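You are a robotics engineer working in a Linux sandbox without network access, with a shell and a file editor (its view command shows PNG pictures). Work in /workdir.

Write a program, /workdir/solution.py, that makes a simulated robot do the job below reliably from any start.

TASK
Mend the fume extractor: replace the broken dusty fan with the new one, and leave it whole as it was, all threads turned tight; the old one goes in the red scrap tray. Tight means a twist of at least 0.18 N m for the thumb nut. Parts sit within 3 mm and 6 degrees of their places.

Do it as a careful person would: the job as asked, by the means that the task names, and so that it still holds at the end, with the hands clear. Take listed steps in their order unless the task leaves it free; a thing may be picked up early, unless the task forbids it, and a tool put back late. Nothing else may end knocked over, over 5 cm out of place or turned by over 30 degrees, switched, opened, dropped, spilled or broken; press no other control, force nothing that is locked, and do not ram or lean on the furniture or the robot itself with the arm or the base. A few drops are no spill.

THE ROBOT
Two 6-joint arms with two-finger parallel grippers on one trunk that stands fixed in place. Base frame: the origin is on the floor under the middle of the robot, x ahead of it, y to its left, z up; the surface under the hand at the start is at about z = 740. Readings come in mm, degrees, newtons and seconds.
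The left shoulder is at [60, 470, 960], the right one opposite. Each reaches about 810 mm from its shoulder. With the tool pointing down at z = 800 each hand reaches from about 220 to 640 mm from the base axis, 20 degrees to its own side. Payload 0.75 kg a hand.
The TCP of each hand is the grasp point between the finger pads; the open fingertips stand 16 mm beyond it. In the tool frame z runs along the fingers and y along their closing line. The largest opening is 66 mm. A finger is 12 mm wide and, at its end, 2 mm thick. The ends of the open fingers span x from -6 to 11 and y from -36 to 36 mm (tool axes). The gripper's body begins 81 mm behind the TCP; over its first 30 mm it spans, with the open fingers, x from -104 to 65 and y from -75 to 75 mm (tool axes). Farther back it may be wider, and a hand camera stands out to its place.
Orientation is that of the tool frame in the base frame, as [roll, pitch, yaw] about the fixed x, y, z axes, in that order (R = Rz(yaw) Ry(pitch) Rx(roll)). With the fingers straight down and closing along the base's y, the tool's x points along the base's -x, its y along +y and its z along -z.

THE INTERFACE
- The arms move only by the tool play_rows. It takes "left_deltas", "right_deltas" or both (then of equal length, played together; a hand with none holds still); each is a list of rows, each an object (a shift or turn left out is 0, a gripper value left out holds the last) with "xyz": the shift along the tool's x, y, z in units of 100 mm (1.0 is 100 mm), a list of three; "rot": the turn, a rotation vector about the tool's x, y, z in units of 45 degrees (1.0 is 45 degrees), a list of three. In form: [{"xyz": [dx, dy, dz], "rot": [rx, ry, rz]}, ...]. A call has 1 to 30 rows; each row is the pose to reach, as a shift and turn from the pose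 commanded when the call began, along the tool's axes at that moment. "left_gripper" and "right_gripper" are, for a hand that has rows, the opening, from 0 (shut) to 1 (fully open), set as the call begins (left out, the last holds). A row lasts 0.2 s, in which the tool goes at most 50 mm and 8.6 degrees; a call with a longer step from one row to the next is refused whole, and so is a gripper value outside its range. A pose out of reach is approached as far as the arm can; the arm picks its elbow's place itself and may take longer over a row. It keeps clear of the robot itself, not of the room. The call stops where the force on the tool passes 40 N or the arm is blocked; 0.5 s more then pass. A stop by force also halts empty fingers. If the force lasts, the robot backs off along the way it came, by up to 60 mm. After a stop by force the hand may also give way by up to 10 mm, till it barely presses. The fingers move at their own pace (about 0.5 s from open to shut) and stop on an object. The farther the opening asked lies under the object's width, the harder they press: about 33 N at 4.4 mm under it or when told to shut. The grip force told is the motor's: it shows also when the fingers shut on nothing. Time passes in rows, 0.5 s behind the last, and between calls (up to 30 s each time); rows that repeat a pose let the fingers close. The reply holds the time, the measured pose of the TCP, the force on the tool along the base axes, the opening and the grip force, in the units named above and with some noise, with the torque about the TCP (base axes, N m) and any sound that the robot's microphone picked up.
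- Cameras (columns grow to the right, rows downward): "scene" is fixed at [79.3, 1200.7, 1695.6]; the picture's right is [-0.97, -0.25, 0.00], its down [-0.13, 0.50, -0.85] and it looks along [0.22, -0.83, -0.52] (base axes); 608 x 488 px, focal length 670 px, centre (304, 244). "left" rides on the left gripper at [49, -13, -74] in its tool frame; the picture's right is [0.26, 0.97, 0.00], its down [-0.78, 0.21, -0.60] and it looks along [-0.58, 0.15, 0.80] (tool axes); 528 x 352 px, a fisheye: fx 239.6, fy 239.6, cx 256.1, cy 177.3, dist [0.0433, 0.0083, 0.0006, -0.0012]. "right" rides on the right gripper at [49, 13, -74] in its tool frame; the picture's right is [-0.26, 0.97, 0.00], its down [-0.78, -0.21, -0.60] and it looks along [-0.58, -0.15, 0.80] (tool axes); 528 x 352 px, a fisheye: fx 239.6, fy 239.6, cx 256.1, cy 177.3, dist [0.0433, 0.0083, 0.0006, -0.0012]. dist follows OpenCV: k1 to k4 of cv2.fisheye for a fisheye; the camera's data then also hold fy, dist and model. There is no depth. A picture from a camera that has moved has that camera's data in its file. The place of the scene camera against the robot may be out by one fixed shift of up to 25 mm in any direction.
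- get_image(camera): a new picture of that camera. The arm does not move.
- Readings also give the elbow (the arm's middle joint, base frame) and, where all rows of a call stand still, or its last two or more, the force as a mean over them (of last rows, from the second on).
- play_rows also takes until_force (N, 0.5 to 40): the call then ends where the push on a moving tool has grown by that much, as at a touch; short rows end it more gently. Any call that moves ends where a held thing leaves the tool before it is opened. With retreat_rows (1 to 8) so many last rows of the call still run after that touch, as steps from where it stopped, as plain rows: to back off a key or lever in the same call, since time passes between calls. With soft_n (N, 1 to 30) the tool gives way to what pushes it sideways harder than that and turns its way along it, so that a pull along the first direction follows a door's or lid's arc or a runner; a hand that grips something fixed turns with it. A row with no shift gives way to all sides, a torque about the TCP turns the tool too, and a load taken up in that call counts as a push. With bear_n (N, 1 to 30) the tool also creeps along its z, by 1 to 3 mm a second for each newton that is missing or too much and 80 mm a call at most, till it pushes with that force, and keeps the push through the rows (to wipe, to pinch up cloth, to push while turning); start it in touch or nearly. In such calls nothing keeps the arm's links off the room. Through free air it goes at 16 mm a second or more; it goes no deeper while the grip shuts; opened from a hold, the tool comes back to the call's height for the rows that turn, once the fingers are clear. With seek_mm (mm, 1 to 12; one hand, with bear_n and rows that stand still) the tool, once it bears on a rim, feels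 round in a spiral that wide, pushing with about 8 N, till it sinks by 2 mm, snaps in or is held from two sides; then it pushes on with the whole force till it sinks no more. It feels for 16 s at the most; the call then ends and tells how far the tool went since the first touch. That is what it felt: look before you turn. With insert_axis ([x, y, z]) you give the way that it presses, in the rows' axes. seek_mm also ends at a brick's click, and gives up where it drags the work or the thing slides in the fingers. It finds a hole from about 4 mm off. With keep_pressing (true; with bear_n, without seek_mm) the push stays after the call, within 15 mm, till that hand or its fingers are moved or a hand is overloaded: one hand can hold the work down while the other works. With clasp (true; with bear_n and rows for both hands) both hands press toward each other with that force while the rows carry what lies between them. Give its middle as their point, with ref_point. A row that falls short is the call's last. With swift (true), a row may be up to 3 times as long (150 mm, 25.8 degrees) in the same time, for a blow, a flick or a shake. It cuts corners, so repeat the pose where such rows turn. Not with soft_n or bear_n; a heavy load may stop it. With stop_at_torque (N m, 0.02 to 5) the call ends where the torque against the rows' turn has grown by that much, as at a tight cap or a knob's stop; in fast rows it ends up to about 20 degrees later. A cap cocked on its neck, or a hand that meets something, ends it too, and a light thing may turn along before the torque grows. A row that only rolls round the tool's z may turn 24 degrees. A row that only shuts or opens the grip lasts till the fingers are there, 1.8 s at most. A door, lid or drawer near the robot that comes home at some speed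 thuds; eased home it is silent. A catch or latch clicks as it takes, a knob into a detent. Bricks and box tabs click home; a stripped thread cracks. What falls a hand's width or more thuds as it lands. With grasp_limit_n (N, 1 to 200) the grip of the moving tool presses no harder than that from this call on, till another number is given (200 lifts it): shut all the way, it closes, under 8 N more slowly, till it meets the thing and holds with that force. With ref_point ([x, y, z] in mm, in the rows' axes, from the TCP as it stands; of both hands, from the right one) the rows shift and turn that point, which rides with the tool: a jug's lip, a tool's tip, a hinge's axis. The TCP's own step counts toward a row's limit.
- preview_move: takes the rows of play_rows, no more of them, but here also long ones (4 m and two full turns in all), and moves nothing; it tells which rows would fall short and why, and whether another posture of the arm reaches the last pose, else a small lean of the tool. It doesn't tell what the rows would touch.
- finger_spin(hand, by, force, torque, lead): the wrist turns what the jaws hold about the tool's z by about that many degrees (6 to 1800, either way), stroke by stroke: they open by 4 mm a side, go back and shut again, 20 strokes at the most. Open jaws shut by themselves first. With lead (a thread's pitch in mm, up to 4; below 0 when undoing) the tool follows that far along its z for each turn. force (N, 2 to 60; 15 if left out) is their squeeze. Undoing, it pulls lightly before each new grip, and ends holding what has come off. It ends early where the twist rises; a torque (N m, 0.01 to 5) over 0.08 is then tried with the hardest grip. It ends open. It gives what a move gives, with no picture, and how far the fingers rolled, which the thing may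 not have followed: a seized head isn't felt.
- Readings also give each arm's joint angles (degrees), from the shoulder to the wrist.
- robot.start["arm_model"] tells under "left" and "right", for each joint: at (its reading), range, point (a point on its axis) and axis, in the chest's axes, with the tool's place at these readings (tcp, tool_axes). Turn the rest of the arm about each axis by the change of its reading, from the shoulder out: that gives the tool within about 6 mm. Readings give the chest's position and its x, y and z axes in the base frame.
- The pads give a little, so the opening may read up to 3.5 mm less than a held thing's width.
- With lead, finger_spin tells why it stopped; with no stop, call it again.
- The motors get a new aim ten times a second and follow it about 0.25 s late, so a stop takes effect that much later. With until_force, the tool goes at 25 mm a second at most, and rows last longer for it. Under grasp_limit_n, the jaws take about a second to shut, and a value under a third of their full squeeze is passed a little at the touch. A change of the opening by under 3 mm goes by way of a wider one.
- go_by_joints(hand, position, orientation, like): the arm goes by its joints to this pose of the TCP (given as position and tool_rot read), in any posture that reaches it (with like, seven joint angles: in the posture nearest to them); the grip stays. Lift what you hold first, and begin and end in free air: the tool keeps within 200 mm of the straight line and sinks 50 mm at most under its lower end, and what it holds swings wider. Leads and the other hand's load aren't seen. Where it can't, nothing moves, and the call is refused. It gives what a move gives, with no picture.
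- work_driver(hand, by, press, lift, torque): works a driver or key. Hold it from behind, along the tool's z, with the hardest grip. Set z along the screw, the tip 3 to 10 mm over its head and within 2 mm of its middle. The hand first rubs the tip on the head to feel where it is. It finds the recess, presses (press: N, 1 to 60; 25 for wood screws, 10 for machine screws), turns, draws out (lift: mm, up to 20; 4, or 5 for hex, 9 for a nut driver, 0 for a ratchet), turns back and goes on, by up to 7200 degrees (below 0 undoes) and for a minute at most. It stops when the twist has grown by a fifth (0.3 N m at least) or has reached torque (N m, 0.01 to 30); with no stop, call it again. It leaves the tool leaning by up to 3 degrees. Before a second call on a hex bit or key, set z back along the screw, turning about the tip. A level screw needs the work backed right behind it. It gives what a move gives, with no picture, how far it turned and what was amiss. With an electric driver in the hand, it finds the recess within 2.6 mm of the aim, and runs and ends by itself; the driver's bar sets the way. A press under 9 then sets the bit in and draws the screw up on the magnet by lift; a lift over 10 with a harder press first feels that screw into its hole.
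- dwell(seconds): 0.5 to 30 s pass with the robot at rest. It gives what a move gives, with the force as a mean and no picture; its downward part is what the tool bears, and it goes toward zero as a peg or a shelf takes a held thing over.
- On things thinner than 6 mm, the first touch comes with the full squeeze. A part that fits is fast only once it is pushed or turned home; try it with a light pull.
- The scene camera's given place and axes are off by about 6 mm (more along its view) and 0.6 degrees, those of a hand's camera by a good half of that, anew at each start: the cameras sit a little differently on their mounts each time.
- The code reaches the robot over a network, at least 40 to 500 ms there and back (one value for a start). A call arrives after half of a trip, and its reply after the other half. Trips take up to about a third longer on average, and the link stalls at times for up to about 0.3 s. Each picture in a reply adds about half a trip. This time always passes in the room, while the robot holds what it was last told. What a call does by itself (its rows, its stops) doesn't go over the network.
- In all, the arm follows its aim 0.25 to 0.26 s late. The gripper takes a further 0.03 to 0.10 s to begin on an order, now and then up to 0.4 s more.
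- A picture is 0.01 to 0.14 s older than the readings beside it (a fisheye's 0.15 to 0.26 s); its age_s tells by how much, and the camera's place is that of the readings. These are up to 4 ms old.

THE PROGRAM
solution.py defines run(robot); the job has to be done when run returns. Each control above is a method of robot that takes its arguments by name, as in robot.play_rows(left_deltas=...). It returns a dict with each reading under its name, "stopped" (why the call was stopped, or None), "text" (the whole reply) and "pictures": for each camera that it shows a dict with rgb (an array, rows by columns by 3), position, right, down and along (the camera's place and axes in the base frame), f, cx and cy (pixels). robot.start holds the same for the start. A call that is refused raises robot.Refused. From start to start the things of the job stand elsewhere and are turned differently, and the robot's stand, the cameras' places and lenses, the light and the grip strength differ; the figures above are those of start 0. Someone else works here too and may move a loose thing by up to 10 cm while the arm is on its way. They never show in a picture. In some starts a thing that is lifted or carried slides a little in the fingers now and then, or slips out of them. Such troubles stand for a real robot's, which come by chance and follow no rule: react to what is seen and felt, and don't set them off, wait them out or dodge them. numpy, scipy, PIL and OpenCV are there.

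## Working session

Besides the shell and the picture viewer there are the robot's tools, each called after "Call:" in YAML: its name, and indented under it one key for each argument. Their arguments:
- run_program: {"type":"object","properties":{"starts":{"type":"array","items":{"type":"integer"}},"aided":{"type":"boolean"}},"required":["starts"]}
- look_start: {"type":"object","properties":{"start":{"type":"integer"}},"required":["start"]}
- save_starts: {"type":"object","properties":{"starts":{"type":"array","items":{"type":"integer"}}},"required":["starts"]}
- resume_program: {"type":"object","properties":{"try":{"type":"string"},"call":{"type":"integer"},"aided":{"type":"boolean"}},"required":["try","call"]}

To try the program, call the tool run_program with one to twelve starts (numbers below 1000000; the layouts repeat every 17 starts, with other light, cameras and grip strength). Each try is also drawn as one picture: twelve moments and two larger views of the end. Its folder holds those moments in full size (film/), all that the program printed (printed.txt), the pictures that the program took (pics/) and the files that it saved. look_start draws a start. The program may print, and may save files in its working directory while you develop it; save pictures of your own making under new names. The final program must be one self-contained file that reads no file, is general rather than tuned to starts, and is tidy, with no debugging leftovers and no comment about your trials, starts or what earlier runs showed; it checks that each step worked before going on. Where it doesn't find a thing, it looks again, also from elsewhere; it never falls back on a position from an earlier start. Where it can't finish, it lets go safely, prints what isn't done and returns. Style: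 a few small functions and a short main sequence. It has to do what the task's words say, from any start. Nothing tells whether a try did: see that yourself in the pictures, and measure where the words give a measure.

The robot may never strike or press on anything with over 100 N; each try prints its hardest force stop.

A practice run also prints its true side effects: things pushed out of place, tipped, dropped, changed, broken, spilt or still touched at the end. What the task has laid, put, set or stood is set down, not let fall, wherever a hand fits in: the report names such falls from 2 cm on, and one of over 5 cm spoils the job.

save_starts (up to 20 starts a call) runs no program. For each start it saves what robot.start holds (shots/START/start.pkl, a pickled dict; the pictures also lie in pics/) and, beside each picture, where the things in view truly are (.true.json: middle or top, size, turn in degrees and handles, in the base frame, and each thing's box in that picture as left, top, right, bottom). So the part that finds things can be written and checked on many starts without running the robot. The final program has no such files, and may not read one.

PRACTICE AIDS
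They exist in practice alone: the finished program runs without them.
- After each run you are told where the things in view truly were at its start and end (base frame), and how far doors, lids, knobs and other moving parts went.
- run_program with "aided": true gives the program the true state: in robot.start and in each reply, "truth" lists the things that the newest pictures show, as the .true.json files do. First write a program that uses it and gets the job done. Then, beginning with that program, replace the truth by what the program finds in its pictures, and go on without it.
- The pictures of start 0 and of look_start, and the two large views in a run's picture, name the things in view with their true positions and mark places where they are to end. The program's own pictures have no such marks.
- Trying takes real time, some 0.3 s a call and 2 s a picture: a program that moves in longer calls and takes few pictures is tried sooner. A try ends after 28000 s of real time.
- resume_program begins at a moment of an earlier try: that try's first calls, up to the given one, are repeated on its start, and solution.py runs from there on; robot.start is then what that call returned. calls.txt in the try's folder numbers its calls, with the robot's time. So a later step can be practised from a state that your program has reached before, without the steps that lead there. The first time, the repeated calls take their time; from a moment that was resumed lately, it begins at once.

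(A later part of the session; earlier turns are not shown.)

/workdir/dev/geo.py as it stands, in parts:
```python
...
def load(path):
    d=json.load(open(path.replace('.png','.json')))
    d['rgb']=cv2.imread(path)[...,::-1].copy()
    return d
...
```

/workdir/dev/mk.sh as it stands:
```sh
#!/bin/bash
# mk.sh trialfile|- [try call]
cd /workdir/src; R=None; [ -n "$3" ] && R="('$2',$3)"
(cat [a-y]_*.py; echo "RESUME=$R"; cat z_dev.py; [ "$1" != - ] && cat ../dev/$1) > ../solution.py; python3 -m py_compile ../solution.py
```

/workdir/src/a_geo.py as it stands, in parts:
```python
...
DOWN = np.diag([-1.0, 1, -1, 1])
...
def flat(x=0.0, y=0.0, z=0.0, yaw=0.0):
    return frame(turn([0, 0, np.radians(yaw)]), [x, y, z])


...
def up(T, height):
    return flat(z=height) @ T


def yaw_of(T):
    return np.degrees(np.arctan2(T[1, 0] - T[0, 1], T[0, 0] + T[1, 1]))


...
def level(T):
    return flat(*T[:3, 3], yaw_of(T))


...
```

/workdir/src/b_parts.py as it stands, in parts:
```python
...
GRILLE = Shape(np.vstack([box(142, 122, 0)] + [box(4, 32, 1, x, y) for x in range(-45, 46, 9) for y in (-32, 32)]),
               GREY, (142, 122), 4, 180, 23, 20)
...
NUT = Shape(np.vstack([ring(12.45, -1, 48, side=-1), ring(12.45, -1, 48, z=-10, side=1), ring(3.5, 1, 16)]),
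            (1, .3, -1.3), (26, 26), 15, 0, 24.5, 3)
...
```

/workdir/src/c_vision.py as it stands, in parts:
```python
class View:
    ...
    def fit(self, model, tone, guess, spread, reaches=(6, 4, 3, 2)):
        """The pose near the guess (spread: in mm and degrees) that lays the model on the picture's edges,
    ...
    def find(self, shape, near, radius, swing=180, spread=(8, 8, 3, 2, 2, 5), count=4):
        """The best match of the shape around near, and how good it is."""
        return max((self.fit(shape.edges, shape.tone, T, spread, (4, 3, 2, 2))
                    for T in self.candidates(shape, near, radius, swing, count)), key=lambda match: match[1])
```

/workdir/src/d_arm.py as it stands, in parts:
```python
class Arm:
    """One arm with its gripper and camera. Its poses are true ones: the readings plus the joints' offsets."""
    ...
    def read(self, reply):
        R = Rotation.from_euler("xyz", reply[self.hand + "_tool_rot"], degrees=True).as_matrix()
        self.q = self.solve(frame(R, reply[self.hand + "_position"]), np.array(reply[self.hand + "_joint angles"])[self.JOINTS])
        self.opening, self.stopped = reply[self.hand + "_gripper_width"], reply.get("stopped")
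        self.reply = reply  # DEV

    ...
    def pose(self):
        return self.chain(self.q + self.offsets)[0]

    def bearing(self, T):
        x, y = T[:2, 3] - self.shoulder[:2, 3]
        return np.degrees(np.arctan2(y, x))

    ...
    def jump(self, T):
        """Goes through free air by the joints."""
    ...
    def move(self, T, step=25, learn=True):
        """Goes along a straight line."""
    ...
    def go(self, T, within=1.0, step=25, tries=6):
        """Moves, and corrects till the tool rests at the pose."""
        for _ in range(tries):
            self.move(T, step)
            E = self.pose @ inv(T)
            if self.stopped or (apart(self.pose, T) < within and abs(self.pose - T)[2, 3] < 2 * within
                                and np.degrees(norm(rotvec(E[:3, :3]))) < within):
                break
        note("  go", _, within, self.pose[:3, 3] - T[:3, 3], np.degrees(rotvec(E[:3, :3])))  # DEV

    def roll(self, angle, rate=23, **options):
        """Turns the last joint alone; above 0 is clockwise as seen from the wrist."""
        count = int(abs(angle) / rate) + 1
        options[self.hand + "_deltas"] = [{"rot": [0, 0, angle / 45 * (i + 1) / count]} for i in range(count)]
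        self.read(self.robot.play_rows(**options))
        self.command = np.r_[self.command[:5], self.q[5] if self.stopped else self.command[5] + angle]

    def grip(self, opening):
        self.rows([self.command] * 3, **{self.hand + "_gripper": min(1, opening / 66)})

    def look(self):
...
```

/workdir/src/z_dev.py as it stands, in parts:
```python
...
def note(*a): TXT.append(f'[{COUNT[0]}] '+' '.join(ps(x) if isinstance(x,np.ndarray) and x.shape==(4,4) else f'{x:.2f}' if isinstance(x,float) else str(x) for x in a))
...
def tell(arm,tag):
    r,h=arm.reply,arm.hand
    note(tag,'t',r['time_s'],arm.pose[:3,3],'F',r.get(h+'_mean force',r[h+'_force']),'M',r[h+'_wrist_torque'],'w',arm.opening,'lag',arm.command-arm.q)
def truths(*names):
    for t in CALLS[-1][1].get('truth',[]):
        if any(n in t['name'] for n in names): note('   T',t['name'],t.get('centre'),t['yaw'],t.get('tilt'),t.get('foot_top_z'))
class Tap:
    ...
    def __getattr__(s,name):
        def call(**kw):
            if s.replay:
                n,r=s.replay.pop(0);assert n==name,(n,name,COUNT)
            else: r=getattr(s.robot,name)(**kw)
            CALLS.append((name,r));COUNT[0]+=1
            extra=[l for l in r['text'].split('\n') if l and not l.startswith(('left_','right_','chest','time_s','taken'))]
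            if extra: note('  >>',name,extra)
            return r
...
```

```bash
cd /workdir; cat runs/010_start0/log.txt | cut -c1-220
```

```text
[294] mount right [-0.05  1.23  0.93] 0.90
[297]   >> play_rows ["right joints allow a turn about the tool's z of: [140.0, -200.0]"]
[298]   >> play_rows ["right joints allow a turn about the tool's z of: [140.0, -200.0]"]
[298]   go 0 2 [ 0.34 -0.66 -0.14] [-0.03 -0.    0.09]
[299] see [ 450.83 -165.42  778.1 ] yaw -80.3 tilt 0.3 0.75
[300]   >> play_rows ["right joints allow a turn about the tool's z of: [140.0, -200.0]"]
[300]   go 0 1 [-0.22  0.8   0.09] [ 0.03 -0.05 -0.2 ]
[301]   >> play_rows ["right joints allow a turn about the tool's z of: [140.0, -200.0]"]
[301] grip t 406.80 [ 450.9  -165.06  795.46] F [0.78, -0.34, 7.77] M [-0.2, -0.2, -0.03] w 32.80 lag [ 0.06 -0.36  0.05  0.2  -0.06 -0.25]
[302]   >> play_rows ["right joints allow a turn about the tool's z of: [140.0, -200.0]"]
[303] held [ -0.63  -0.04 -18.54] yaw -86.5 tilt 0.2 0.50
[303]    T new fan [275.0, -235.0, 758.0] 161.00 0 [740.0, 777.0]
[303]    T broken dusty fan [448.0, -168.0, 865.0] -75.00 1 [846.0, 885.0]
[304]   >> play_rows ["right joints allow a turn about the tool's z of: [150.0, -190.0]"]
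[304]   go 0 3 [0.38 0.31 4.87] [ 0.71 -0.75  0.05]
[305]   >> play_rows ["right joints allow a turn about the tool's z of: [150.0, -200.0]"]
[305]   go 0 2 [1.04 0.38 1.78] [-0.01 -0.43  0.1 ]
[306]   >> play_rows ["right joints allow a turn about the tool's z of: [150.0, -200.0]"]
[307]   >> play_rows ["right joints allow a turn about the tool's z of: [150.0, -200.0]"]
[308]   >> play_rows ["right joints allow a turn about the tool's z of: [150.0, -190.0]"]
[309]   >> play_rows ["right joints allow a turn about the tool's z of: [140.0, -200.0]"]
[310]   >> play_rows ["right joints allow a turn about the tool's z of: [140.0, -200.0]"]
[310]   go 1 2 [ 0.3  -0.25 -1.17] [-0.16  0.15  0.03]
[311] see [ 451.76 -165.49  816.3 ] yaw -80.3 tilt 0.1 0.66
[312]   >> play_rows ["right joints allow a turn about the tool's z of: [50.0, -290.0]"]
[312]   go 0 2 [-0.8   1.4  -1.62] [0.11 0.07 0.03]
[313] see [ 450.82 -165.51  816.27] yaw -80.3 tilt 0.5 0.67
[314]   >> play_rows ["right joints allow a turn about the tool's z of: [140.0, -200.0]"]
[315]   >> play_rows ["right joints allow a turn about the tool's z of: [140.0, -200.0]"]
[315]   go 1 2 [-1.2  -0.42 -2.92] [-0.48  0.4   0.05]
[316]   >> play_rows ["right joints allow a turn about the tool's z of: [120.0, -220.0]"]
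[316]   go 0 3 [ 0.2  -0.58  5.86] [ 0.77 -0.37 -0.27]
[317]   >> play_rows ["right joints allow a turn about the tool's z of: [120.0, -220.0]"]
[318]   >> play_rows ["right joints allow a turn about the tool's z of: [120.0, -220.0]"]
[319]   >> play_rows ["right joints allow a turn about the tool's z of: [120.0, -220.0]"]
[319]   go 1 2 [ 1.89 -0.03  0.25] [ 0.31 -0.15 -0.15]
[320] see [ 275.16 -231.29  764.57] yaw -20.0 tilt 0.6 0.57
[321]   >> play_rows ["right joints allow a turn about the tool's z of: [120.0, -220.0]"]
[322]   >> play_rows ["right joints allow a turn about the tool's z of: [120.0, -220.0]"]
[323]   >> play_rows ["right joints allow a turn about the tool's z of: [120.0, -220.0]"]
[323]   go 2 1 [-0.32 -0.18 -0.59] [-0.04 -0.03  0.25]
[324]   >> play_rows ["right joints allow a turn about the tool's z of: [120.0, -220.0]"]
[324] grip t 444.40 [ 275.26 -231.86  782.29] F [2.41, 3.01, -0.3] M [-0.06, 0.06, -0.02] w 32.80 lag [ 0.11 -1.9   0.18  0.11 -0.14  0.15]
[325]   >> play_rows ["right joints allow a turn about the tool's z of: [120.0, -220.0]"]
[326] held [  0.54   0.11 -17.32] yaw -20.1 tilt 0.9 0.52
[327]   >> play_rows ["right joints allow a turn about the tool's z of: [160.0, -180.0]"]
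[327]   go 0 3 [-2.24  0.29 -3.3 ] [-0.15  0.3   0.16]
[328]   >> play_rows ["right joints allow a turn about the tool's z of: [160.0, -180.0]"]
[329]   >> play_rows ["right joints allow a turn about the tool's z of: [160.0, -180.0]"]
[330]   >> play_rows ["right joints allow a turn about the tool's z of: [160.0, -180.0]"]
[330]   go 2 2 [ 0.69  0.49 -0.08] [-0.03 -0.02 -0.01]
[331] held [  0.98  -0.15 -17.82] yaw -20.2 tilt 0.4 0.58
[332]   >> play_rows ["right joints allow a turn about the tool's z of: [160.0, -180.0]"]
[332]   go 0 0.70 [-0.64 -0.01 -1.16] [-0.16 -0.01 -0.08]
[333]   >> play_rows ["right joints allow a turn about the tool's z of: [160.0, -180.0]"]
[333] down 23 t 456.00 [ 450.8  -166.08  818.77] F [1.5, 1.5, 1.0] M [-0.14, 0.09, -0.01] w 32.80 lag [-0.23 -0.31 -0.09  0.37 -0.17 -0.52]
[334] held [  0.95  -0.11 -17.89] yaw -20.2 tilt 0.5 0.60
[334]   rel [-0.04 -0.32 22.59] yaw -0.1 tilt 0.2
[335]   >> play_rows ["right joints allow a turn about the tool's z of: [160.0, -180.0]"]
[335] down 16 t 457.50 [ 451.02 -166.26  812.23] F [0.7, -0.3, 1.6] M [-0.09, 0.1, 0.02] w 32.80 lag [-0.08 -0.24 -0.13  0.13 -0.13 -0.08]
[336] held [  0.92  -0.1  -17.85] yaw -20.2 tilt 0.6 0.65
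[336]   rel [ 0.13 -0.44 16.09] yaw -0.0 tilt 0.3
[337]   >> play_rows ["right joints allow a turn about the tool's z of: [160.0, -180.0]"]
[337] down 9 t 459.00 [ 450.24 -165.65  804.7 ] F [-0.5, -1.5, 1.3] M [-0.07, 0.1, -0.01] w 32.80 lag [ 0.17 -0.4   0.06 -0.13 -0.41 -0.04]
[338] held [  0.98  -0.14 -17.99] yaw -20.3 tilt 0.4 0.64
[338]   rel [-0.51  0.19  8.42] yaw 0.1 tilt 0.2
[339]   >> play_rows ["right joints allow a turn about the tool's z of: [160.0, -180.0]"]
[339] down 2 t 460.50 [ 451.06 -165.44  797.74] F [1.0, 1.7, 1.4] M [-0.13, 0.1, 0.04] w 32.80 lag [-0.21 -0.45  0.14  0.21 -0.28 -0.06]
[340] held [  1.02  -0.11 -18.02] yaw -20.3 tilt 0.5 0.68
[340]   rel [0.37 0.35 1.42] yaw -0.0 tilt 0.2
[341]   >> play_rows ["right joints allow a turn about the tool's z of: [160.0, -180.0]"]
[341] down -3 t 461.80 [ 451.07 -165.5   795.71] F [-1.4, -2.2, 9.5] M [0.2, 0.2, -0.06] w 32.80 lag [ 0.21 -0.09  0.11 -0.1  -0.52 -0.11]
[342] held [  1.04  -0.09 -17.99] yaw -20.3 tilt 0.7 0.64
[342]   rel [ 0.43  0.29 -0.57] yaw 0.0 tilt 0.2
[342]    T extractor housing [450.0, -168.0, 789.0] -80.00 0 [740.0, 838.0]
[342]    T new fan [451.0, -168.0, 773.0] -170.00 0 [754.0, 791.0]
[342]    T carbon filter [363.0, -419.0, 752.0] -80.00 0 [740.0, 763.0]
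[342]    T extractor grille [480.0, -431.0, 750.0] -80.00 0 [740.0, 761.0]
[342]    T thumb nut [441.0, -311.0, 747.0] 110.00 0 [740.0, 755.0]
[342]    T thumb nut [402.0, -311.0, 747.0] 118.00 0 [740.0, 755.0]
[343]   >> play_rows ["right joints allow a turn about the tool's z of: [160.0, -180.0]"]
[344]   >> play_rows ["right joints allow a turn about the tool's z of: [160.0, -180.0]"]
[345] see [ 451.81 -164.88  777.23] yaw -80.3 tilt 0.2 0.72
[345]    T extractor housing [450.0, -168.0, 789.0] -80.00 0 [740.0, 838.0]
[345]    T new fan [450.0, -167.0, 772.0] -170.00 0 [754.0, 791.0]
[346] see [ 451.23 -165.42  816.27] yaw -80.2 tilt 0.3 0.62
[347]   >> play_rows ["right joints allow a turn about the tool's z of: [160.0, -180.0]"]
[348]   >> play_rows ["right joints allow a turn about the tool's z of: [80.0, -260.0]"]
[348]   go 0 3 [2.65 1.26 5.29] [ 0.47 -0.94  0.37]
[349]   >> play_rows ["right joints allow a turn about the tool's z of: [80.0, -260.0]"]
[350]   >> play_rows ["right joints allow a turn about the tool's z of: [80.0, -260.0]"]
[350]   go 0 2 [1.41 0.3  0.64] [-0.08 -0.28 -0.1 ]
[351] see [ 362.58 -416.98  749.19] yaw -80.6 tilt 0.5 0.80
[352]   >> play_rows ["right joints allow a turn about the tool's z of: [80.0, -260.0]"]
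[353]   >> play_rows ["right joints allow a turn about the tool's z of: [80.0, -270.0]"]
[354]   >> play_rows ["right joints allow a turn about the tool's z of: [80.0, -260.0]"]
[354]   go 2 1 [-0.01 -0.64  0.53] [0.07 0.02 0.01]
[355]   >> play_rows ["right joints allow a turn about the tool's z of: [80.0, -260.0]"]
[355] grip t 479.90 [ 361.76 -418.01  767.22] F [0.95, 0.33, 3.04] M [0.1, -0.41, -0.02] w 11.80 lag [ 0.   -0.06  0.06 -0.05  0.36  0.06]
[356]   >> play_rows ["right joints allow a turn about the tool's z of: [80.0, -260.0]"]
[357] held [ -0.72  -0.23 -17.57] yaw 0.1 tilt 0.6 0.55
[358]   >> play_rows ["right joints allow a turn about the tool's z of: [50.0, -290.0]"]
[358]   go 0 3 [-0.76 -1.08 -2.98] [-0.08  0.11 -0.09]
[359]   >> play_rows ["right joints allow a turn about the tool's z of: [50.0, -290.0]"]
[360]   >> play_rows ["right joints allow a turn about the tool's z of: [50.0, -290.0]"]
[360]   go 1 2 [ 0.11  0.2  -0.87] [-0.01 -0.02  0.04]
[361] held [ -0.65  -0.22 -17.64] yaw 0.0 tilt 0.3 0.66
[362]   >> play_rows ["right joints allow a turn about the tool's z of: [50.0, -290.0]"]
[363]   >> play_rows ["right joints allow a turn about the tool's z of: [50.0, -290.0]"]
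[364]   >> play_rows ["right joints allow a turn about the tool's z of: [50.0, -290.0]"]
[364]   go 2 0.70 [ 0.17 -0.21 -1.08] [-0.07  0.15  0.15]
[365]   >> play_rows ["right joints allow a turn about the tool's z of: [50.0, -290.0]"]
[365] down 20 t 493.10 [ 451.87 -165.38  840.21] F [0.3, 0.0, 2.4] M [-0.08, 0.1, 0.04] w 11.80 lag [-0.13 -0.39  0.12 -0.03 -0.46  0.05]
[366] held [ -0.69  -0.23 -17.51] yaw 0.0 tilt 0.4 0.69
[366]   rel [-0.63  0.27 20.42] yaw -0.0 tilt 0.3
[367]   >> play_rows ["right joints allow a turn about the tool's z of: [50.0, -290.0]"]
[367] down 12 t 494.60 [ 451.77 -165.15  833.64] F [-1.6, 0.8, 3.2] M [-0.13, 0.11, 0.02] w 11.80 lag [-0.2  -0.27  0.03  0.01 -0.36 -0.14]
[368] held [ -0.58  -0.12 -17.58] yaw 0.1 tilt 0.3 0.55
[368]   rel [-0.81  0.32 13.79] yaw 0.1 tilt 0.4
[369]   >> play_rows ["right joints allow a turn about the tool's z of: [50.0, -290.0]"]
[369] down 6 t 496.10 [ 451.87 -165.15  826.47] F [-2.3, 0.3, 3.2] M [-0.06, 0.1, 0.1] w 11.80 lag [-0.19 -0.36  0.13 -0.28 -0.44  0.28]
[370] held [ -0.72  -0.17 -17.61] yaw 0.1 tilt 0.3 0.49
[370]   rel [-0.98  0.42  6.59] yaw -0.0 tilt 0.2
[371]   >> play_rows ["right joints allow a turn about the tool's z of: [50.0, -290.0]"]
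[371] down -3 t 497.80 [ 451.83 -164.86  820.06] F [-3.2, -0.4, 6.7] M [0.01, -0.01, 0.12] w 11.80 lag [-0.27 -0.08  0.07 -0.15 -0.49  0.26]
[372] held [ -0.8   -0.15 -17.67] yaw 0.0 tilt 0.3 0.52
[372]   rel [-1.35  0.49  0.12] yaw -0.0 tilt 0.1
[372]    T extractor housing [450.0, -168.0, 789.0] -80.00 0 [740.0, 838.0]
[372]    T new fan [450.0, -167.0, 772.0] -170.00 0 [754.0, 791.0]
[372]    T carbon filter [451.0, -167.0, 805.0] -80.00 0 [793.0, 817.0]
[372]    T extractor grille [480.0, -431.0, 750.0] -80.00 0 [740.0, 761.0]
[373]   >> play_rows ["right joints allow a turn about the tool's z of: [50.0, -290.0]"]
[374]   >> play_rows ["right joints allow a turn about the tool's z of: [50.0, -290.0]"]
[375] see [ 451.28 -164.72  802.59] yaw -80.2 tilt 0.6 0.70
[375]    T extractor housing [450.0, -168.0, 789.0] -80.00 0 [740.0, 838.0]
[375]    T carbon filter [451.0, -167.0, 805.0] -80.00 0 [793.0, 816.0]
[376] see [ 450.95 -166.04  816.2 ] yaw -80.3 tilt 0.4 0.78
[377]   >> play_rows ["right joints allow a turn about the tool's z of: [50.0, -290.0]"]
[378]   >> play_rows ["right joints allow a turn about the tool's z of: [170.0, -170.0]"]
[378]   go 0 3 [1.97 0.24 5.04] [-0.06 -0.54 -0.11]
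[379]   >> play_rows ["right joints allow a turn about the tool's z of: [170.0, -170.0]"]
[380]   >> play_rows ["right joints allow a turn about the tool's z of: [170.0, -170.0]"]
[381]   >> play_rows ["right joints allow a turn about the tool's z of: [170.0, -170.0]"]
[381]   go 1 2 [-0.68 -0.04 -0.71] [0.07 0.07 0.16]
[382] see [ 480.49 -430.58  743.04] yaw -80.1 tilt 0.5 0.85
[383]   >> play_rows ["right joints allow a turn about the tool's z of: [170.0, -170.0]"]
[383]   go 0 1 [ 0.22 -0.17  0.86] [-0.03 -0.22 -0.11]
[384]   >> play_rows ["right joints allow a turn about the tool's z of: [170.0, -170.0]"]
[384] grip t 514.00 [ 481.01 -430.79  763.7 ] F [1.5, -0.42, 5.14] M [0.06, 0.24, 0.0] w 23.00 lag [-0.1  -0.08 -0.17  0.05  0.08  0.01]
[385]   >> play_rows ["right joints allow a turn about the tool's z of: [170.0, -170.0]"]
[386] held [ -0.56   0.09 -20.61] yaw -89.8 tilt 0.4 0.61
[387]   >> play_rows ["right joints allow a turn about the tool's z of: [140.0, -200.0]"]
[388]   >> play_rows ["right joints allow a turn about the tool's z of: [140.0, -200.0]"]
[388]   go 1 3 [ 1.3  -1.   -2.28] [-0.11  0.29 -0.02]
[389]   >> play_rows ["right joints allow a turn about the tool's z of: [140.0, -200.0]"]
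[389]   go 0 2 [ 0.04  0.55 -0.58] [-0.01  0.12 -0.06]
[390] held [ -0.47  -0.01 -20.49] yaw -89.9 tilt 0.3 0.80
[391]   >> play_rows ["right joints allow a turn about the tool's z of: [140.0, -200.0]"]
[392]   >> play_rows ["right joints allow a turn about the tool's z of: [140.0, -200.0]"]
[392]   go 1 0.70 [-0.07  0.52 -0.02] [-0.12 -0.04  0.16]
[393]   >> play_rows ["right joints allow a turn about the tool's z of: [140.0, -200.0]"]
[393] down 16 t 526.50 [ 451.87 -166.33  857.31] F [0.5, 1.5, -0.9] M [-0.1, 0.11, -0.03] w 23.00 lag [-0.12 -0.45  0.16 -0.   -0.32 -0.02]
[394] held [ -0.52  -0.03 -20.46] yaw -89.9 tilt 0.3 0.81
[394]   rel [ 0.34  0.35 16.05] yaw 0.0 tilt 0.0
[395]   >> play_rows ["right joints allow a turn about the tool's z of: [140.0, -200.0]"]
[395] down 9 t 528.00 [ 452.15 -166.21  850.33] F [0.8, 0.6, 0.0] M [-0.11, 0.1, 0.02] w 23.00 lag [-0.03 -0.48  0.22 -0.07 -0.33  0.43]
[396] held [ -0.52  -0.03 -20.45] yaw -89.9 tilt 0.4 0.79
[396]   rel [0.25 0.65 9.08] yaw -0.1 tilt 0.1
[397]   >> play_rows ["right joints allow a turn about the tool's z of: [140.0, -200.0]"]
[397] down 2 t 529.50 [ 450.9  -164.93  843.38] F [2.8, 1.0, 0.9] M [-0.14, 0.06, 0.06] w 23.00 lag [ 0.16 -0.36  0.02  0.16 -0.13  0.01]
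[398] held [ -0.57  -0.04 -20.45] yaw -89.9 tilt 0.4 0.78
[398]   rel [-1.16 -0.35  2.13] yaw -0.1 tilt 0.3
[399]   >> play_rows ["right joints allow a turn about the tool's z of: [140.0, -200.0]"]
[399] down -3 t 530.80 [ 451.15 -165.05  841.62] F [-0.2, 1.4, 12.3] M [-0.28, 0.14, -0.02] w 23.00 lag [-0.31 -0.03  0.09  0.05 -0.43 -0.43]
[400] held [ -0.52  -0.04 -20.49] yaw -89.9 tilt 0.5 0.78
[400]   rel [-1.08 -0.06  0.33] yaw -0.1 tilt 0.1
[400]    T extractor housing [450.0, -168.0, 789.0] -80.00 0 [740.0, 838.0]
[400]    T new fan [450.0, -167.0, 772.0] -170.00 0 [754.0, 791.0]
[400]    T carbon filter [451.0, -167.0, 805.0] -80.00 0 [793.0, 816.0]
[400]    T extractor grille [449.0, -167.0, 828.0] -80.00 0 [818.0, 839.0]
[400]    T thumb nut [441.0, -311.0, 747.0] 110.00 0 [740.0, 755.0]
[400]    T thumb nut [402.0, -311.0, 747.0] 118.00 0 [740.0, 755.0]
[401]   >> play_rows ["right joints allow a turn about the tool's z of: [140.0, -200.0]"]
[402]   >> play_rows ["right joints allow a turn about the tool's z of: [140.0, -200.0]"]
[403] see [ 450.81 -165.29  821.09] yaw -80.5 tilt 0.2 0.82
[403]    T extractor housing [450.0, -168.0, 789.0] -80.00 0 [740.0, 838.0]
[403]    T extractor grille [449.0, -167.0, 828.0] -80.00 0 [818.0, 839.0]
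[403] cpu 4.72
```

```bash
cd /workdir; sed -i "s/'time_s','taken'))/'time_s','taken','right joints','left joints'))/" src/z_dev.py; sed -i 's/        note("  go", _, within/        if _ > 2: note("  go", _, within/' src/d_arm.py
cat > dev/t2.py <<'E'
def trial(robot):
    now=robot.start;robot.start=pickle.load(open('/workdir/shots/0/start.pkl','rb'))
    a=Arm(robot,'right');a.offsets=np.array([-1.68,0,-.02,4.23,.1,-2.22]);a.read(robot.dwell(seconds=.5))
    tool=lambda P,h,yaw:flat(*P[:3,3]+[0,0,h],yaw)@DOWN
    def see(sh,T,r=20,sw=20,spread=(8,8,3,2,2,5)):
        T,q=a.look().find(sh,T,r,sw,spread);note('see',T,q);return T
    def held(sh,G):
        T,q=a.look().fit(sh.edges,sh.tone,a.pose@inv(G),(3,3,1,5,5,5));note('held',inv(DOWN)@inv(a.pose)@T,q);return inv(T)@a.pose
    W=flat(450.8,-165.3,821,-80.5);a.jump(tool(W,80,10))
    F=flat(442,-309,754);a.go(tool(F,130,0),3);a.grip(40);a.go(tool(F,40,0),2);F=see(NUT,F,spread=(8,8,1,1,1,1));a.go(tool(F,3,0),1,8);a.grip(0);tell(a,'grip');G=inv(level(F))@a.pose
    a.move(up(a.pose,130));G=held(NUT,G);truths('nut');note('tcp',a.pose)
    S=W@flat(62,0,15);S=flat(*S[:3,3],a.bearing(S)+100)
    a.go(up(S,35)@G,2);W=level(see(GRILLE,W));G=held(NUT,G);S=flat(*(W@flat(62,0,15))[:3,3],yaw_of(S));a.go(up(S,21)@G,.7,8)
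    for h in(12,4):
        a.move(up(S,h)@G,3,False);tell(a,'down %.0f'%h);G=held(NUT,G);note('  rel',inv(S)@a.pose@inv(G));truths('nut')
    total=0
    def T():
        t=[t for t in CALLS[-1][1]['truth'] if t['name'] in('thumb nut','extractor housing') and t['centre'][2]>780];return [(x['centre'],x['yaw'],x['foot_top_z']) for x in t]
    for i in range(12):
        if total<1750:
            d=min(160-a.q[5],1750-total);a.roll(d,stop_at_torque=.15);total+=d;tell(a,'stroke %.0f %s'%(total,a.stopped));a.look();note(T())
        else:
            while a.q[5]<150:
                a.roll(20,5);total+=20;r=a.reply;note('step %.0f lag %.2f'%(total,(a.command-a.q)[5]),r['right_wrist_torque'],r['right_gripper_width'])
                if (a.command-a.q)[5]>1.5 or total>2700:break
            if a.q[5]<150:break
        a.grip(40);a.roll(-160-a.q[5]);h=max(0,6-total/360);a.go(flat(*S[:3,3]+[0,0,h+3],yaw_of(a.pose@DOWN))@DOWN,1,8,3);a.grip(0)
    a.look();note(T())
    for i in range(4):
        a.roll(2,2);a.read(robot.dwell(seconds=.5));r=a.reply;note('more lag %.2f q %.2f'%((a.command-a.q)[5],a.q[5]),r['right_wrist_torque'],r['right_gripper_width'])
    a.look();note(T());a.grip(40);tell(a,'open');a.move(up(a.pose,40));see(NUT,S);see(GRILLE,W)
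E
dev/mk.sh t2.py "" 403
```

```text
(no output)
```

Call:
resume_program:
  try: "010_start0"
  call: 403
  aided: true

```text
start 0: the program ran to its end; ended at 675 s after 98 calls; force stops 0; side effects: none; picture: runs/011_start0/film.png
truly, at the start (base frame, mm): extractor housing middle [449.0, -167.0, 789.0], turned -81.0 degrees; new fan middle [275.0, -235.0, 758.0], turned 161.0 degrees; carbon filter middle [449.0, -167.0, 805.0], turned -81.0 degrees; extractor grille middle [449.0, -167.0, 828.0], turned -81.0 degrees; thumb nut middle [439.0, -105.0, 829.0], turned -81.0 degrees; thumb nut middle [458.0, -228.0, 829.0], turned -81.0 degrees; scrap top [375.0, 46.0, 744.0], turned -95.0 degrees; red scrap tray middle [375.0, 46.0, 755.0], turned -95.0 degrees; leaflet middle [657.0, -20.0, 873.0], turned -97.0 degrees; green plug middle [384.0, 396.0, 746.0], turned -90.0 degrees
truly, at the end (base frame, mm): extractor housing middle [450.0, -168.0, 789.0], turned -80.0 degrees; carbon filter middle [451.0, -167.0, 805.0], turned -80.0 degrees; extractor grille middle [451.0, -168.0, 828.0], turned -80.0 degrees; thumb nut middle [461.0, -229.0, 829.0], turned -168.0 degrees; thumb nut middle [402.0, -311.0, 747.0], turned 118.0 degrees; broken dusty fan middle [286.0, -334.0, 758.0], turned -80.0 degrees; scrap top [375.0, 46.0, 744.0], turned -95.0 degrees; leaflet middle [657.0, -20.0, 873.0], turned -97.0 degrees; green plug middle [384.0, 396.0, 746.0], turned -90.0 degrees; red scrap tray middle [375.0, 46.0, 755.0], turned -95.0 degrees; yellow plug middle [384.0, 510.0, 746.0], turned -90.0 degrees; safety goggles middle [730.0, -567.0, 777.0], turned -105.0 degrees
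```

```bash
cd /workdir; cat runs/011_start0/log.txt | cut -c1-220
```

```text
[403] mount right [-0.05  1.23  0.93] 0.90
[410] see [ 441.49 -309.02  754.6 ] yaw 0.0 tilt 0.4 0.52
[412] grip t 545.20 [ 440.43 -308.33  756.02] F [-0.71, -0.75, 3.09] M [0.07, -0.11, 0.06] w 24.00 lag [-0.04 -0.3   0.    0.14 -0.11 -0.13]
[414] held [ 1.28 -0.02 -2.24] yaw -0.4 tilt 0.9 0.75
[414]    T thumb nut [440.0, -310.0, 875.0] 110.00 1 [867.0, 882.0]
[414]    T thumb nut [402.0, -311.0, 747.0] 118.00 0 [740.0, 755.0]
[414] tcp [ 439.56 -308.7   883.6 ] yaw 21.3 tilt 0.6
[416] see [ 451.03 -164.51  821.64] yaw -80.3 tilt 0.8 0.79
[417] held [ 0.98 -0.02 -1.54] yaw -0.4 tilt 0.8 0.70
[419] down 12 t 555.90 [ 462.3  -227.6   850.22] F [0.7, 0.3, 1.9] M [-0.07, 0.16, -0.03] w 24.00 lag [ 0.34 -0.17  0.02 -0.28 -0.27  0.31]
[420] held [ 0.81  0.   -1.42] yaw -0.4 tilt 1.3 0.72
[420]   rel [-1.25  0.68 12.14] yaw -0.0 tilt 1.3
[420]    T thumb nut [461.0, -229.0, 841.0] -119.00 1 [834.0, 849.0]
[420]    T thumb nut [402.0, -311.0, 747.0] 118.00 0 [740.0, 755.0]
[421] down 4 t 557.40 [ 462.53 -227.86  843.9 ] F [-1.2, -2.4, 15.8] M [-0.19, 0.32, 0.01] w 24.00 lag [ 0.32 -0.15  0.37 -0.07 -0.86  0.34]
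[422] held [ 0.47  0.14 -1.13] yaw -0.4 tilt 1.5 0.74
[422]   rel [-1.94  0.79  6.12] yaw 0.1 tilt 0.7
[422]    T thumb nut [461.0, -229.0, 835.0] -119.00 0 [828.0, 843.0]
[422]    T thumb nut [402.0, -311.0, 747.0] 118.00 0 [740.0, 755.0]
[423] stroke 258 None t 560.40 [ 462.08 -226.07  842.68] F [1.3, 0.9, 3.1] M [-0.07, 0.18, 0.0] w 24.00 lag [ 0.06 -0.07 -0.05  0.03 -0.03  0.72]
[424] [([450.0, -168.0, 789.0], -80.0, [740.0, 838.0]), ([461.0, -229.0, 835.0], -16.0, [827.0, 842.0])]
[430] stroke 578 None t 571.90 [ 461.86 -226.61  843.77] F [-5.0, -6.3, -0.2] M [0.17, -0.01, 0.02] w 23.80 lag [ 0.26 -0.43 -0.78  0.05  0.06  1.01]
[431] [([450.0, -168.0, 789.0], -80.0, [740.0, 838.0]), ([461.0, -229.0, 834.0], 22.0, [826.0, 841.0])]
[436] stroke 898 None t 582.40 [ 460.67 -226.65  842.25] F [3.5, 1.9, 0.3] M [0.07, 0.08, 0.01] w 24.10 lag [-0.08 -2.32 -0.28 -0.05  0.05  0.71]
[437] [([449.0, -168.0, 789.0], -80.0, [740.0, 838.0]), ([460.0, -229.0, 833.0], 60.0, [825.0, 840.0])]
[442] stroke 1218 None t 593.00 [ 462.31 -225.25  842.88] F [-2.3, -3.5, 0.7] M [0.21, 0.09, 0.06] w 24.40 lag [ 0.23 -0.41 -0.69 -0.02  0.15  0.69]
[443] [([450.0, -168.0, 789.0], -80.0, [740.0, 838.0]), ([461.0, -229.0, 832.0], 99.0, [825.0, 840.0])]
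[449] stroke 1537 None t 604.50 [ 461.98 -225.37  843.84] F [1.8, 1.6, -2.4] M [-0.13, -0.14, 0.03] w 24.70 lag [ 0.1  -2.45 -0.67  0.08  0.04  0.91]
[450] [([450.0, -167.0, 790.0], -80.0, [740.0, 840.0]), ([461.0, -227.0, 833.0], 140.0, [825.0, 841.0])]
[455] stroke 1750 None t 614.20 [ 462.32 -227.01  840.66] F [1.7, -0.1, 4.6] M [0.14, 0.09, 0.0] w 25.00 lag [ 0.12 -0.22 -0.06 -0.02 -0.01  0.83]
[456] [([450.0, -168.0, 789.0], -80.0, [740.0, 838.0]), ([461.0, -229.0, 831.0], -72.0, [823.0, 838.0])]
[461] step 1770 lag 0.82 [-0.03, -0.14, 0.09] 24.60
[462] step 1790 lag 0.38 [0.02, -0.18, 0.08] 24.60
[463] step 1810 lag 0.60 [-0.03, -0.14, 0.06] 24.40
[464] step 1830 lag 0.69 [-0.08, -0.17, 0.08] 24.40
[465] step 1850 lag 0.76 [-0.02, -0.21, 0.09] 24.30
[466] step 1870 lag 0.95 [-0.06, -0.18, 0.08] 24.30
[467] step 1890 lag 0.44 [-0.11, 0.01, -0.03] 24.30
[468] step 1910 lag 0.52 [-0.26, -0.04, 0.07] 24.30
[469] step 1930 lag 0.62 [-0.2, -0.08, 0.07] 24.30
[470] step 1950 lag 0.58 [-0.3, -0.01, 0.02] 24.30
[471] step 1970 lag 0.55 [-0.12, 0.06, 0.0] 24.30
[472] step 1990 lag 0.21 [0.07, 0.04, -0.01] 23.90
[473] step 2010 lag 0.41 [-0.03, 0.04, 0.03] 23.90
[474] step 2030 lag 0.25 [0.12, -0.1, 0.01] 23.80
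[475] step 2050 lag 0.23 [0.03, -0.08, 0.06] 23.80
[476] step 2070 lag 0.46 [-0.08, -0.27, 0.05] 23.80
[481] step 2090 lag 0.92 [-0.07, 0.09, 0.14] 23.90
[482] step 2110 lag 0.65 [0.18, -0.01, 0.12] 23.90
[483] step 2130 lag 0.82 [0.11, 0.15, 0.17] 23.90
[484] step 2150 lag 0.58 [0.21, -0.02, 0.1] 23.90
[485] step 2170 lag 0.75 [0.11, 0.09, 0.09] 23.90
[486] step 2190 lag 0.71 [0.23, -0.02, 0.19] 23.90
[487] step 2210 lag 1.77 [-0.05, -0.03, 0.26] 23.90
[488] [([450.0, -168.0, 789.0], -80.0, [740.0, 838.0]), ([461.0, -229.0, 829.0], -160.0, [822.0, 837.0])]
[490] more lag 0.63 q -18.50 [0.19, 0.19, 0.14] 23.90
[492] more lag 0.96 q -16.83 [-0.13, 0.04, 0.19] 23.90
[494] more lag 0.90 q -14.77 [-0.16, 0.06, 0.19] 23.90
[496] more lag 1.14 q -13.01 [-0.16, 0.1, 0.17] 23.90
[497] [([450.0, -168.0, 789.0], -80.0, [740.0, 838.0]), ([461.0, -229.0, 829.0], -168.0, [822.0, 837.0])]
[498] open t 673.80 [ 463.3  -228.79  837.62] F [0.83, -1.16, 3.92] M [0.07, -0.12, 0.03] w 39.60 lag [ 0.24 -0.32 -0.18  0.23  0.25  0.08]
[500] see [ 461.72 -226.55  836.14] yaw 131.2 tilt 1.2 0.69
[501] see [ 452.51 -166.37  821.3 ] yaw -80.5 tilt 0.2 0.85
[501] cpu 2.09
```

```bash
cd /workdir; cat > dev/t3.py <<'E'
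def trial(robot):
    now=robot.start;robot.start=pickle.load(open('/workdir/shots/0/start.pkl','rb'))
    a=Arm(robot,'right');a.offsets=np.array([-1.68,0,-.02,4.23,.1,-2.22]);a.read(robot.dwell(seconds=.5));a.command=a.q.copy();a.command[5]+=1.14
    def T():
        t=[t for t in CALLS[-1][1]['truth'] if t['name'] in('thumb nut','extractor housing') and t['centre'][2]>780];return [(x['centre'],x['yaw'],x['foot_top_z']) for x in t]
    for i in range(16):
        a.roll(6,2);r=a.reply;l=(a.command-a.q)[5];a.read(robot.dwell(seconds=1));a.look();note('lag %.2f -> %.2f q %.2f'%(l,(a.command-a.q)[5],a.q[5]),r['right_wrist_torque'][2],a.reply['right_wrist_torque'][2],a.opening,T())
E
dev/mk.sh t3.py "" 497
```

```text
(no output)
```

Call:
resume_program:
  try: "011_start0"
  call: 497
  aided: true

```text
start 0: the program ran to its end; ended at 723 s after 49 calls; force stops 0; side effects: fx nut0 is still touched; picture: runs/012_start0/film.png
truly, at the start (base frame, mm): extractor housing middle [449.0, -167.0, 789.0], turned -81.0 degrees; new fan middle [275.0, -235.0, 758.0], turned 161.0 degrees; carbon filter middle [449.0, -167.0, 805.0], turned -81.0 degrees; extractor grille middle [449.0, -167.0, 828.0], turned -81.0 degrees; thumb nut middle [439.0, -105.0, 829.0], turned -81.0 degrees; thumb nut middle [458.0, -228.0, 829.0], turned -81.0 degrees; scrap top [375.0, 46.0, 744.0], turned -95.0 degrees; red scrap tray middle [375.0, 46.0, 755.0], turned -95.0 degrees; leaflet middle [657.0, -20.0, 873.0], turned -97.0 degrees; green plug middle [384.0, 396.0, 746.0], turned -90.0 degrees
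truly, at the end (base frame, mm): extractor housing middle [456.0, -168.0, 789.0], turned -80.0 degrees; carbon filter middle [456.0, -168.0, 805.0], turned -81.0 degrees; extractor grille middle [457.0, -169.0, 828.0], turned -80.0 degrees; thumb nut middle [402.0, -311.0, 747.0], turned 118.0 degrees; broken dusty fan middle [286.0, -334.0, 758.0], turned -80.0 degrees; scrap top [375.0, 46.0, 744.0], turned -95.0 degrees; leaflet middle [657.0, -20.0, 873.0], turned -97.0 degrees; red scrap tray middle [375.0, 46.0, 755.0], turned -95.0 degrees; green plug middle [384.0, 396.0, 746.0], turned -90.0 degrees; yellow plug middle [384.0, 510.0, 746.0], turned -90.0 degrees; safety goggles middle [730.0, -567.0, 777.0], turned -105.0 degrees
```

```bash
cd /workdir; cat runs/012_start0/log.txt | cut -c1-220
```

```text
[497] mount right [-0.05  1.23  0.93] 0.90
[501] lag 2.39 -> 2.20 q -7.98 0.50 0.48 23.80 [([450.0, -168.0, 789.0], -80.0, [740.0, 838.0]), ([461.0, -229.0, 829.0], -171.0, [822.0, 837.0])]
[504] lag 2.24 -> 1.94 q -1.72 0.50 0.41 24.10 [([450.0, -168.0, 789.0], -80.0, [740.0, 838.0]), ([461.0, -229.0, 829.0], -171.0, [822.0, 837.0])]
[507] lag 2.17 -> 1.96 q 4.25 0.46 0.45 24.50 [([450.0, -168.0, 789.0], -80.0, [740.0, 838.0]), ([461.0, -229.0, 829.0], -171.0, [822.0, 837.0])]
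[510] lag 1.73 -> 0.93 q 11.29 0.38 0.16 24.60 [([450.0, -167.0, 789.0], -80.0, [740.0, 838.0]), ([461.0, -229.0, 829.0], -173.0, [822.0, 837.0])]
[513] lag 2.06 -> 1.75 q 16.47 0.41 0.30 23.60 [([450.0, -167.0, 789.0], -80.0, [740.0, 838.0]), ([461.0, -229.0, 829.0], -175.0, [822.0, 837.0])]
[516] lag 2.14 -> 1.73 q 22.48 0.48 0.39 23.20 [([450.0, -167.0, 789.0], -80.0, [740.0, 838.0]), ([461.0, -229.0, 829.0], -175.0, [822.0, 837.0])]
[519] lag 1.61 -> 1.51 q 28.71 0.35 0.34 22.70 [([450.0, -167.0, 789.0], -80.0, [740.0, 838.0]), ([461.0, -229.0, 829.0], -175.0, [822.0, 837.0])]
[522] lag 3.87 -> 3.47 q 32.74 0.84 0.75 22.60 [([451.0, -167.0, 789.0], -81.0, [740.0, 838.0]), ([461.0, -228.0, 829.0], -176.0, [822.0, 837.0])]
[525] lag 1.62 -> 1.50 q 40.72 0.32 0.31 21.80 [([453.0, -165.0, 789.0], -83.0, [740.0, 838.0]), ([461.0, -227.0, 829.0], -178.0, [822.0, 837.0])]
[528] lag 0.82 -> 0.74 q 47.48 0.19 0.11 20.20 [([454.0, -165.0, 789.0], -82.0, [740.0, 838.0]), ([462.0, -227.0, 829.0], -178.0, [822.0, 837.0])]
[531] lag 1.99 -> 1.70 q 52.51 0.46 0.38 19.50 [([454.0, -165.0, 789.0], -82.0, [740.0, 838.0]), ([462.0, -227.0, 829.0], -178.0, [822.0, 837.0])]
[534] lag 2.05 -> 1.49 q 58.73 0.38 0.35 18.90 [([454.0, -165.0, 789.0], -82.0, [740.0, 838.0]), ([462.0, -227.0, 829.0], -178.0, [822.0, 837.0])]
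[537] lag 0.57 -> 0.46 q 65.76 0.05 0.04 16.90 [([454.0, -165.0, 789.0], -82.0, [740.0, 838.0]), ([462.0, -227.0, 829.0], -177.0, [822.0, 837.0])]
[540] lag 0.61 -> 0.44 q 71.77 0.11 0.07 15.00 [([454.0, -166.0, 789.0], -82.0, [740.0, 838.0]), ([462.0, -227.0, 829.0], -177.0, [822.0, 837.0])]
[543] lag 1.12 -> 0.94 q 77.28 0.24 0.17 13.90 [([454.0, -166.0, 789.0], -82.0, [740.0, 838.0]), ([463.0, -227.0, 829.0], -177.0, [822.0, 837.0])]
[544]   >> play_rows ['stopped in row 4 (right hand): the held thing left the tool; the commanded pose is now the measured one']
[546] lag 0.00 -> 0.01 q 82.82 0.02 0.02 0.00 [([456.0, -168.0, 789.0], -80.0, [740.0, 838.0])]
[546] cpu 1.26
```

```bash
cd /workdir; cat > dev/lay.py <<'E'
import json,numpy as np,cv2
def layout(s):
    th={}
    for c in ['scene','left','right']:
        for t in json.load(open(f'/workdir/shots/{s%17}/pics/000_{c}.true.json'))['things']: th[t['name']]=t
    return th
if __name__=='__main__':
  ims=[]
  for s in range(17):
    th=layout(s);im=np.full((480,290,3),255,np.uint8)
    P=lambda x,y:(int((x-100)/2.4),int((450-y)/2.4))
    for y,c in((-470,(0,0,255)),(470,(255,0,0))):
        for r in(585,685): cv2.circle(im,P(60,y),int(r/2.4),c,1)
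    for n,t in th.items():
        if 'centre' in t and 'size' in t:
            a=np.radians(t['yaw']);R=np.array([[np.cos(a),-np.sin(a)],[np.sin(a),np.cos(a)]]);w,h=t['size'][:2]
            pts=[P(*(R@[i*w/2,j*h/2]+t['centre'][:2])) for i,j in((1,1),(1,-1),(-1,-1),(-1,1))]
            cv2.polylines(im,[np.array(pts)],True,(0,0,200) if 'tray' in n else (0,0,0),1)
    cv2.putText(im,str(s),(3,20),0,.7,(0,0,0),2);cv2.rectangle(im,(0,0),(289,479),(0,0,0));ims.append(im)
    d=lambda n,y:int(np.hypot(th[n]['centre'][0]-60,th[n]['centre'][1]-y)) if n in th else 0
    print(s,'housing R,L',d('extractor housing',-470),d('extractor housing',470),'tray R,L',d('red scrap tray',-470),d('red scrap tray',470),'fan R',d('new fan',-470))
  ims.append(ims[0]*0);cv2.imwrite('/tmp/a.png',np.vstack([np.hstack(ims[i:i+6]) for i in(0,6,12)]))
E
python3 dev/lay.py
```

```text
0 housing R,L 493 746 tray R,L 604 528 fan R 318
1 housing R,L 394 697 tray R,L 731 457 fan R 420
2 housing R,L 553 873 tray R,L 629 633 fan R 325
3 housing R,L 458 594 tray R,L 838 482 fan R 596
4 housing R,L 485 627 tray R,L 683 411 fan R 392
5 housing R,L 515 701 tray R,L 668 480 fan R 399
6 housing R,L 343 730 tray R,L 606 476 fan R 209
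7 housing R,L 508 738 tray R,L 569 505 fan R 311
8 housing R,L 350 756 tray R,L 498 560 fan R 427
9 housing R,L 526 624 tray R,L 698 468 fan R 489
10 housing R,L 517 712 tray R,L 681 534 fan R 420
11 housing R,L 458 712 tray R,L 662 517 fan R 278
12 housing R,L 495 677 tray R,L 665 507 fan R 433
13 housing R,L 451 679 tray R,L 676 557 fan R 433
14 housing R,L 584 709 tray R,L 749 543 fan R 361
15 housing R,L 466 800 tray R,L 714 524 fan R 350
16 housing R,L 328 784 tray R,L 510 561 fan R 342
```

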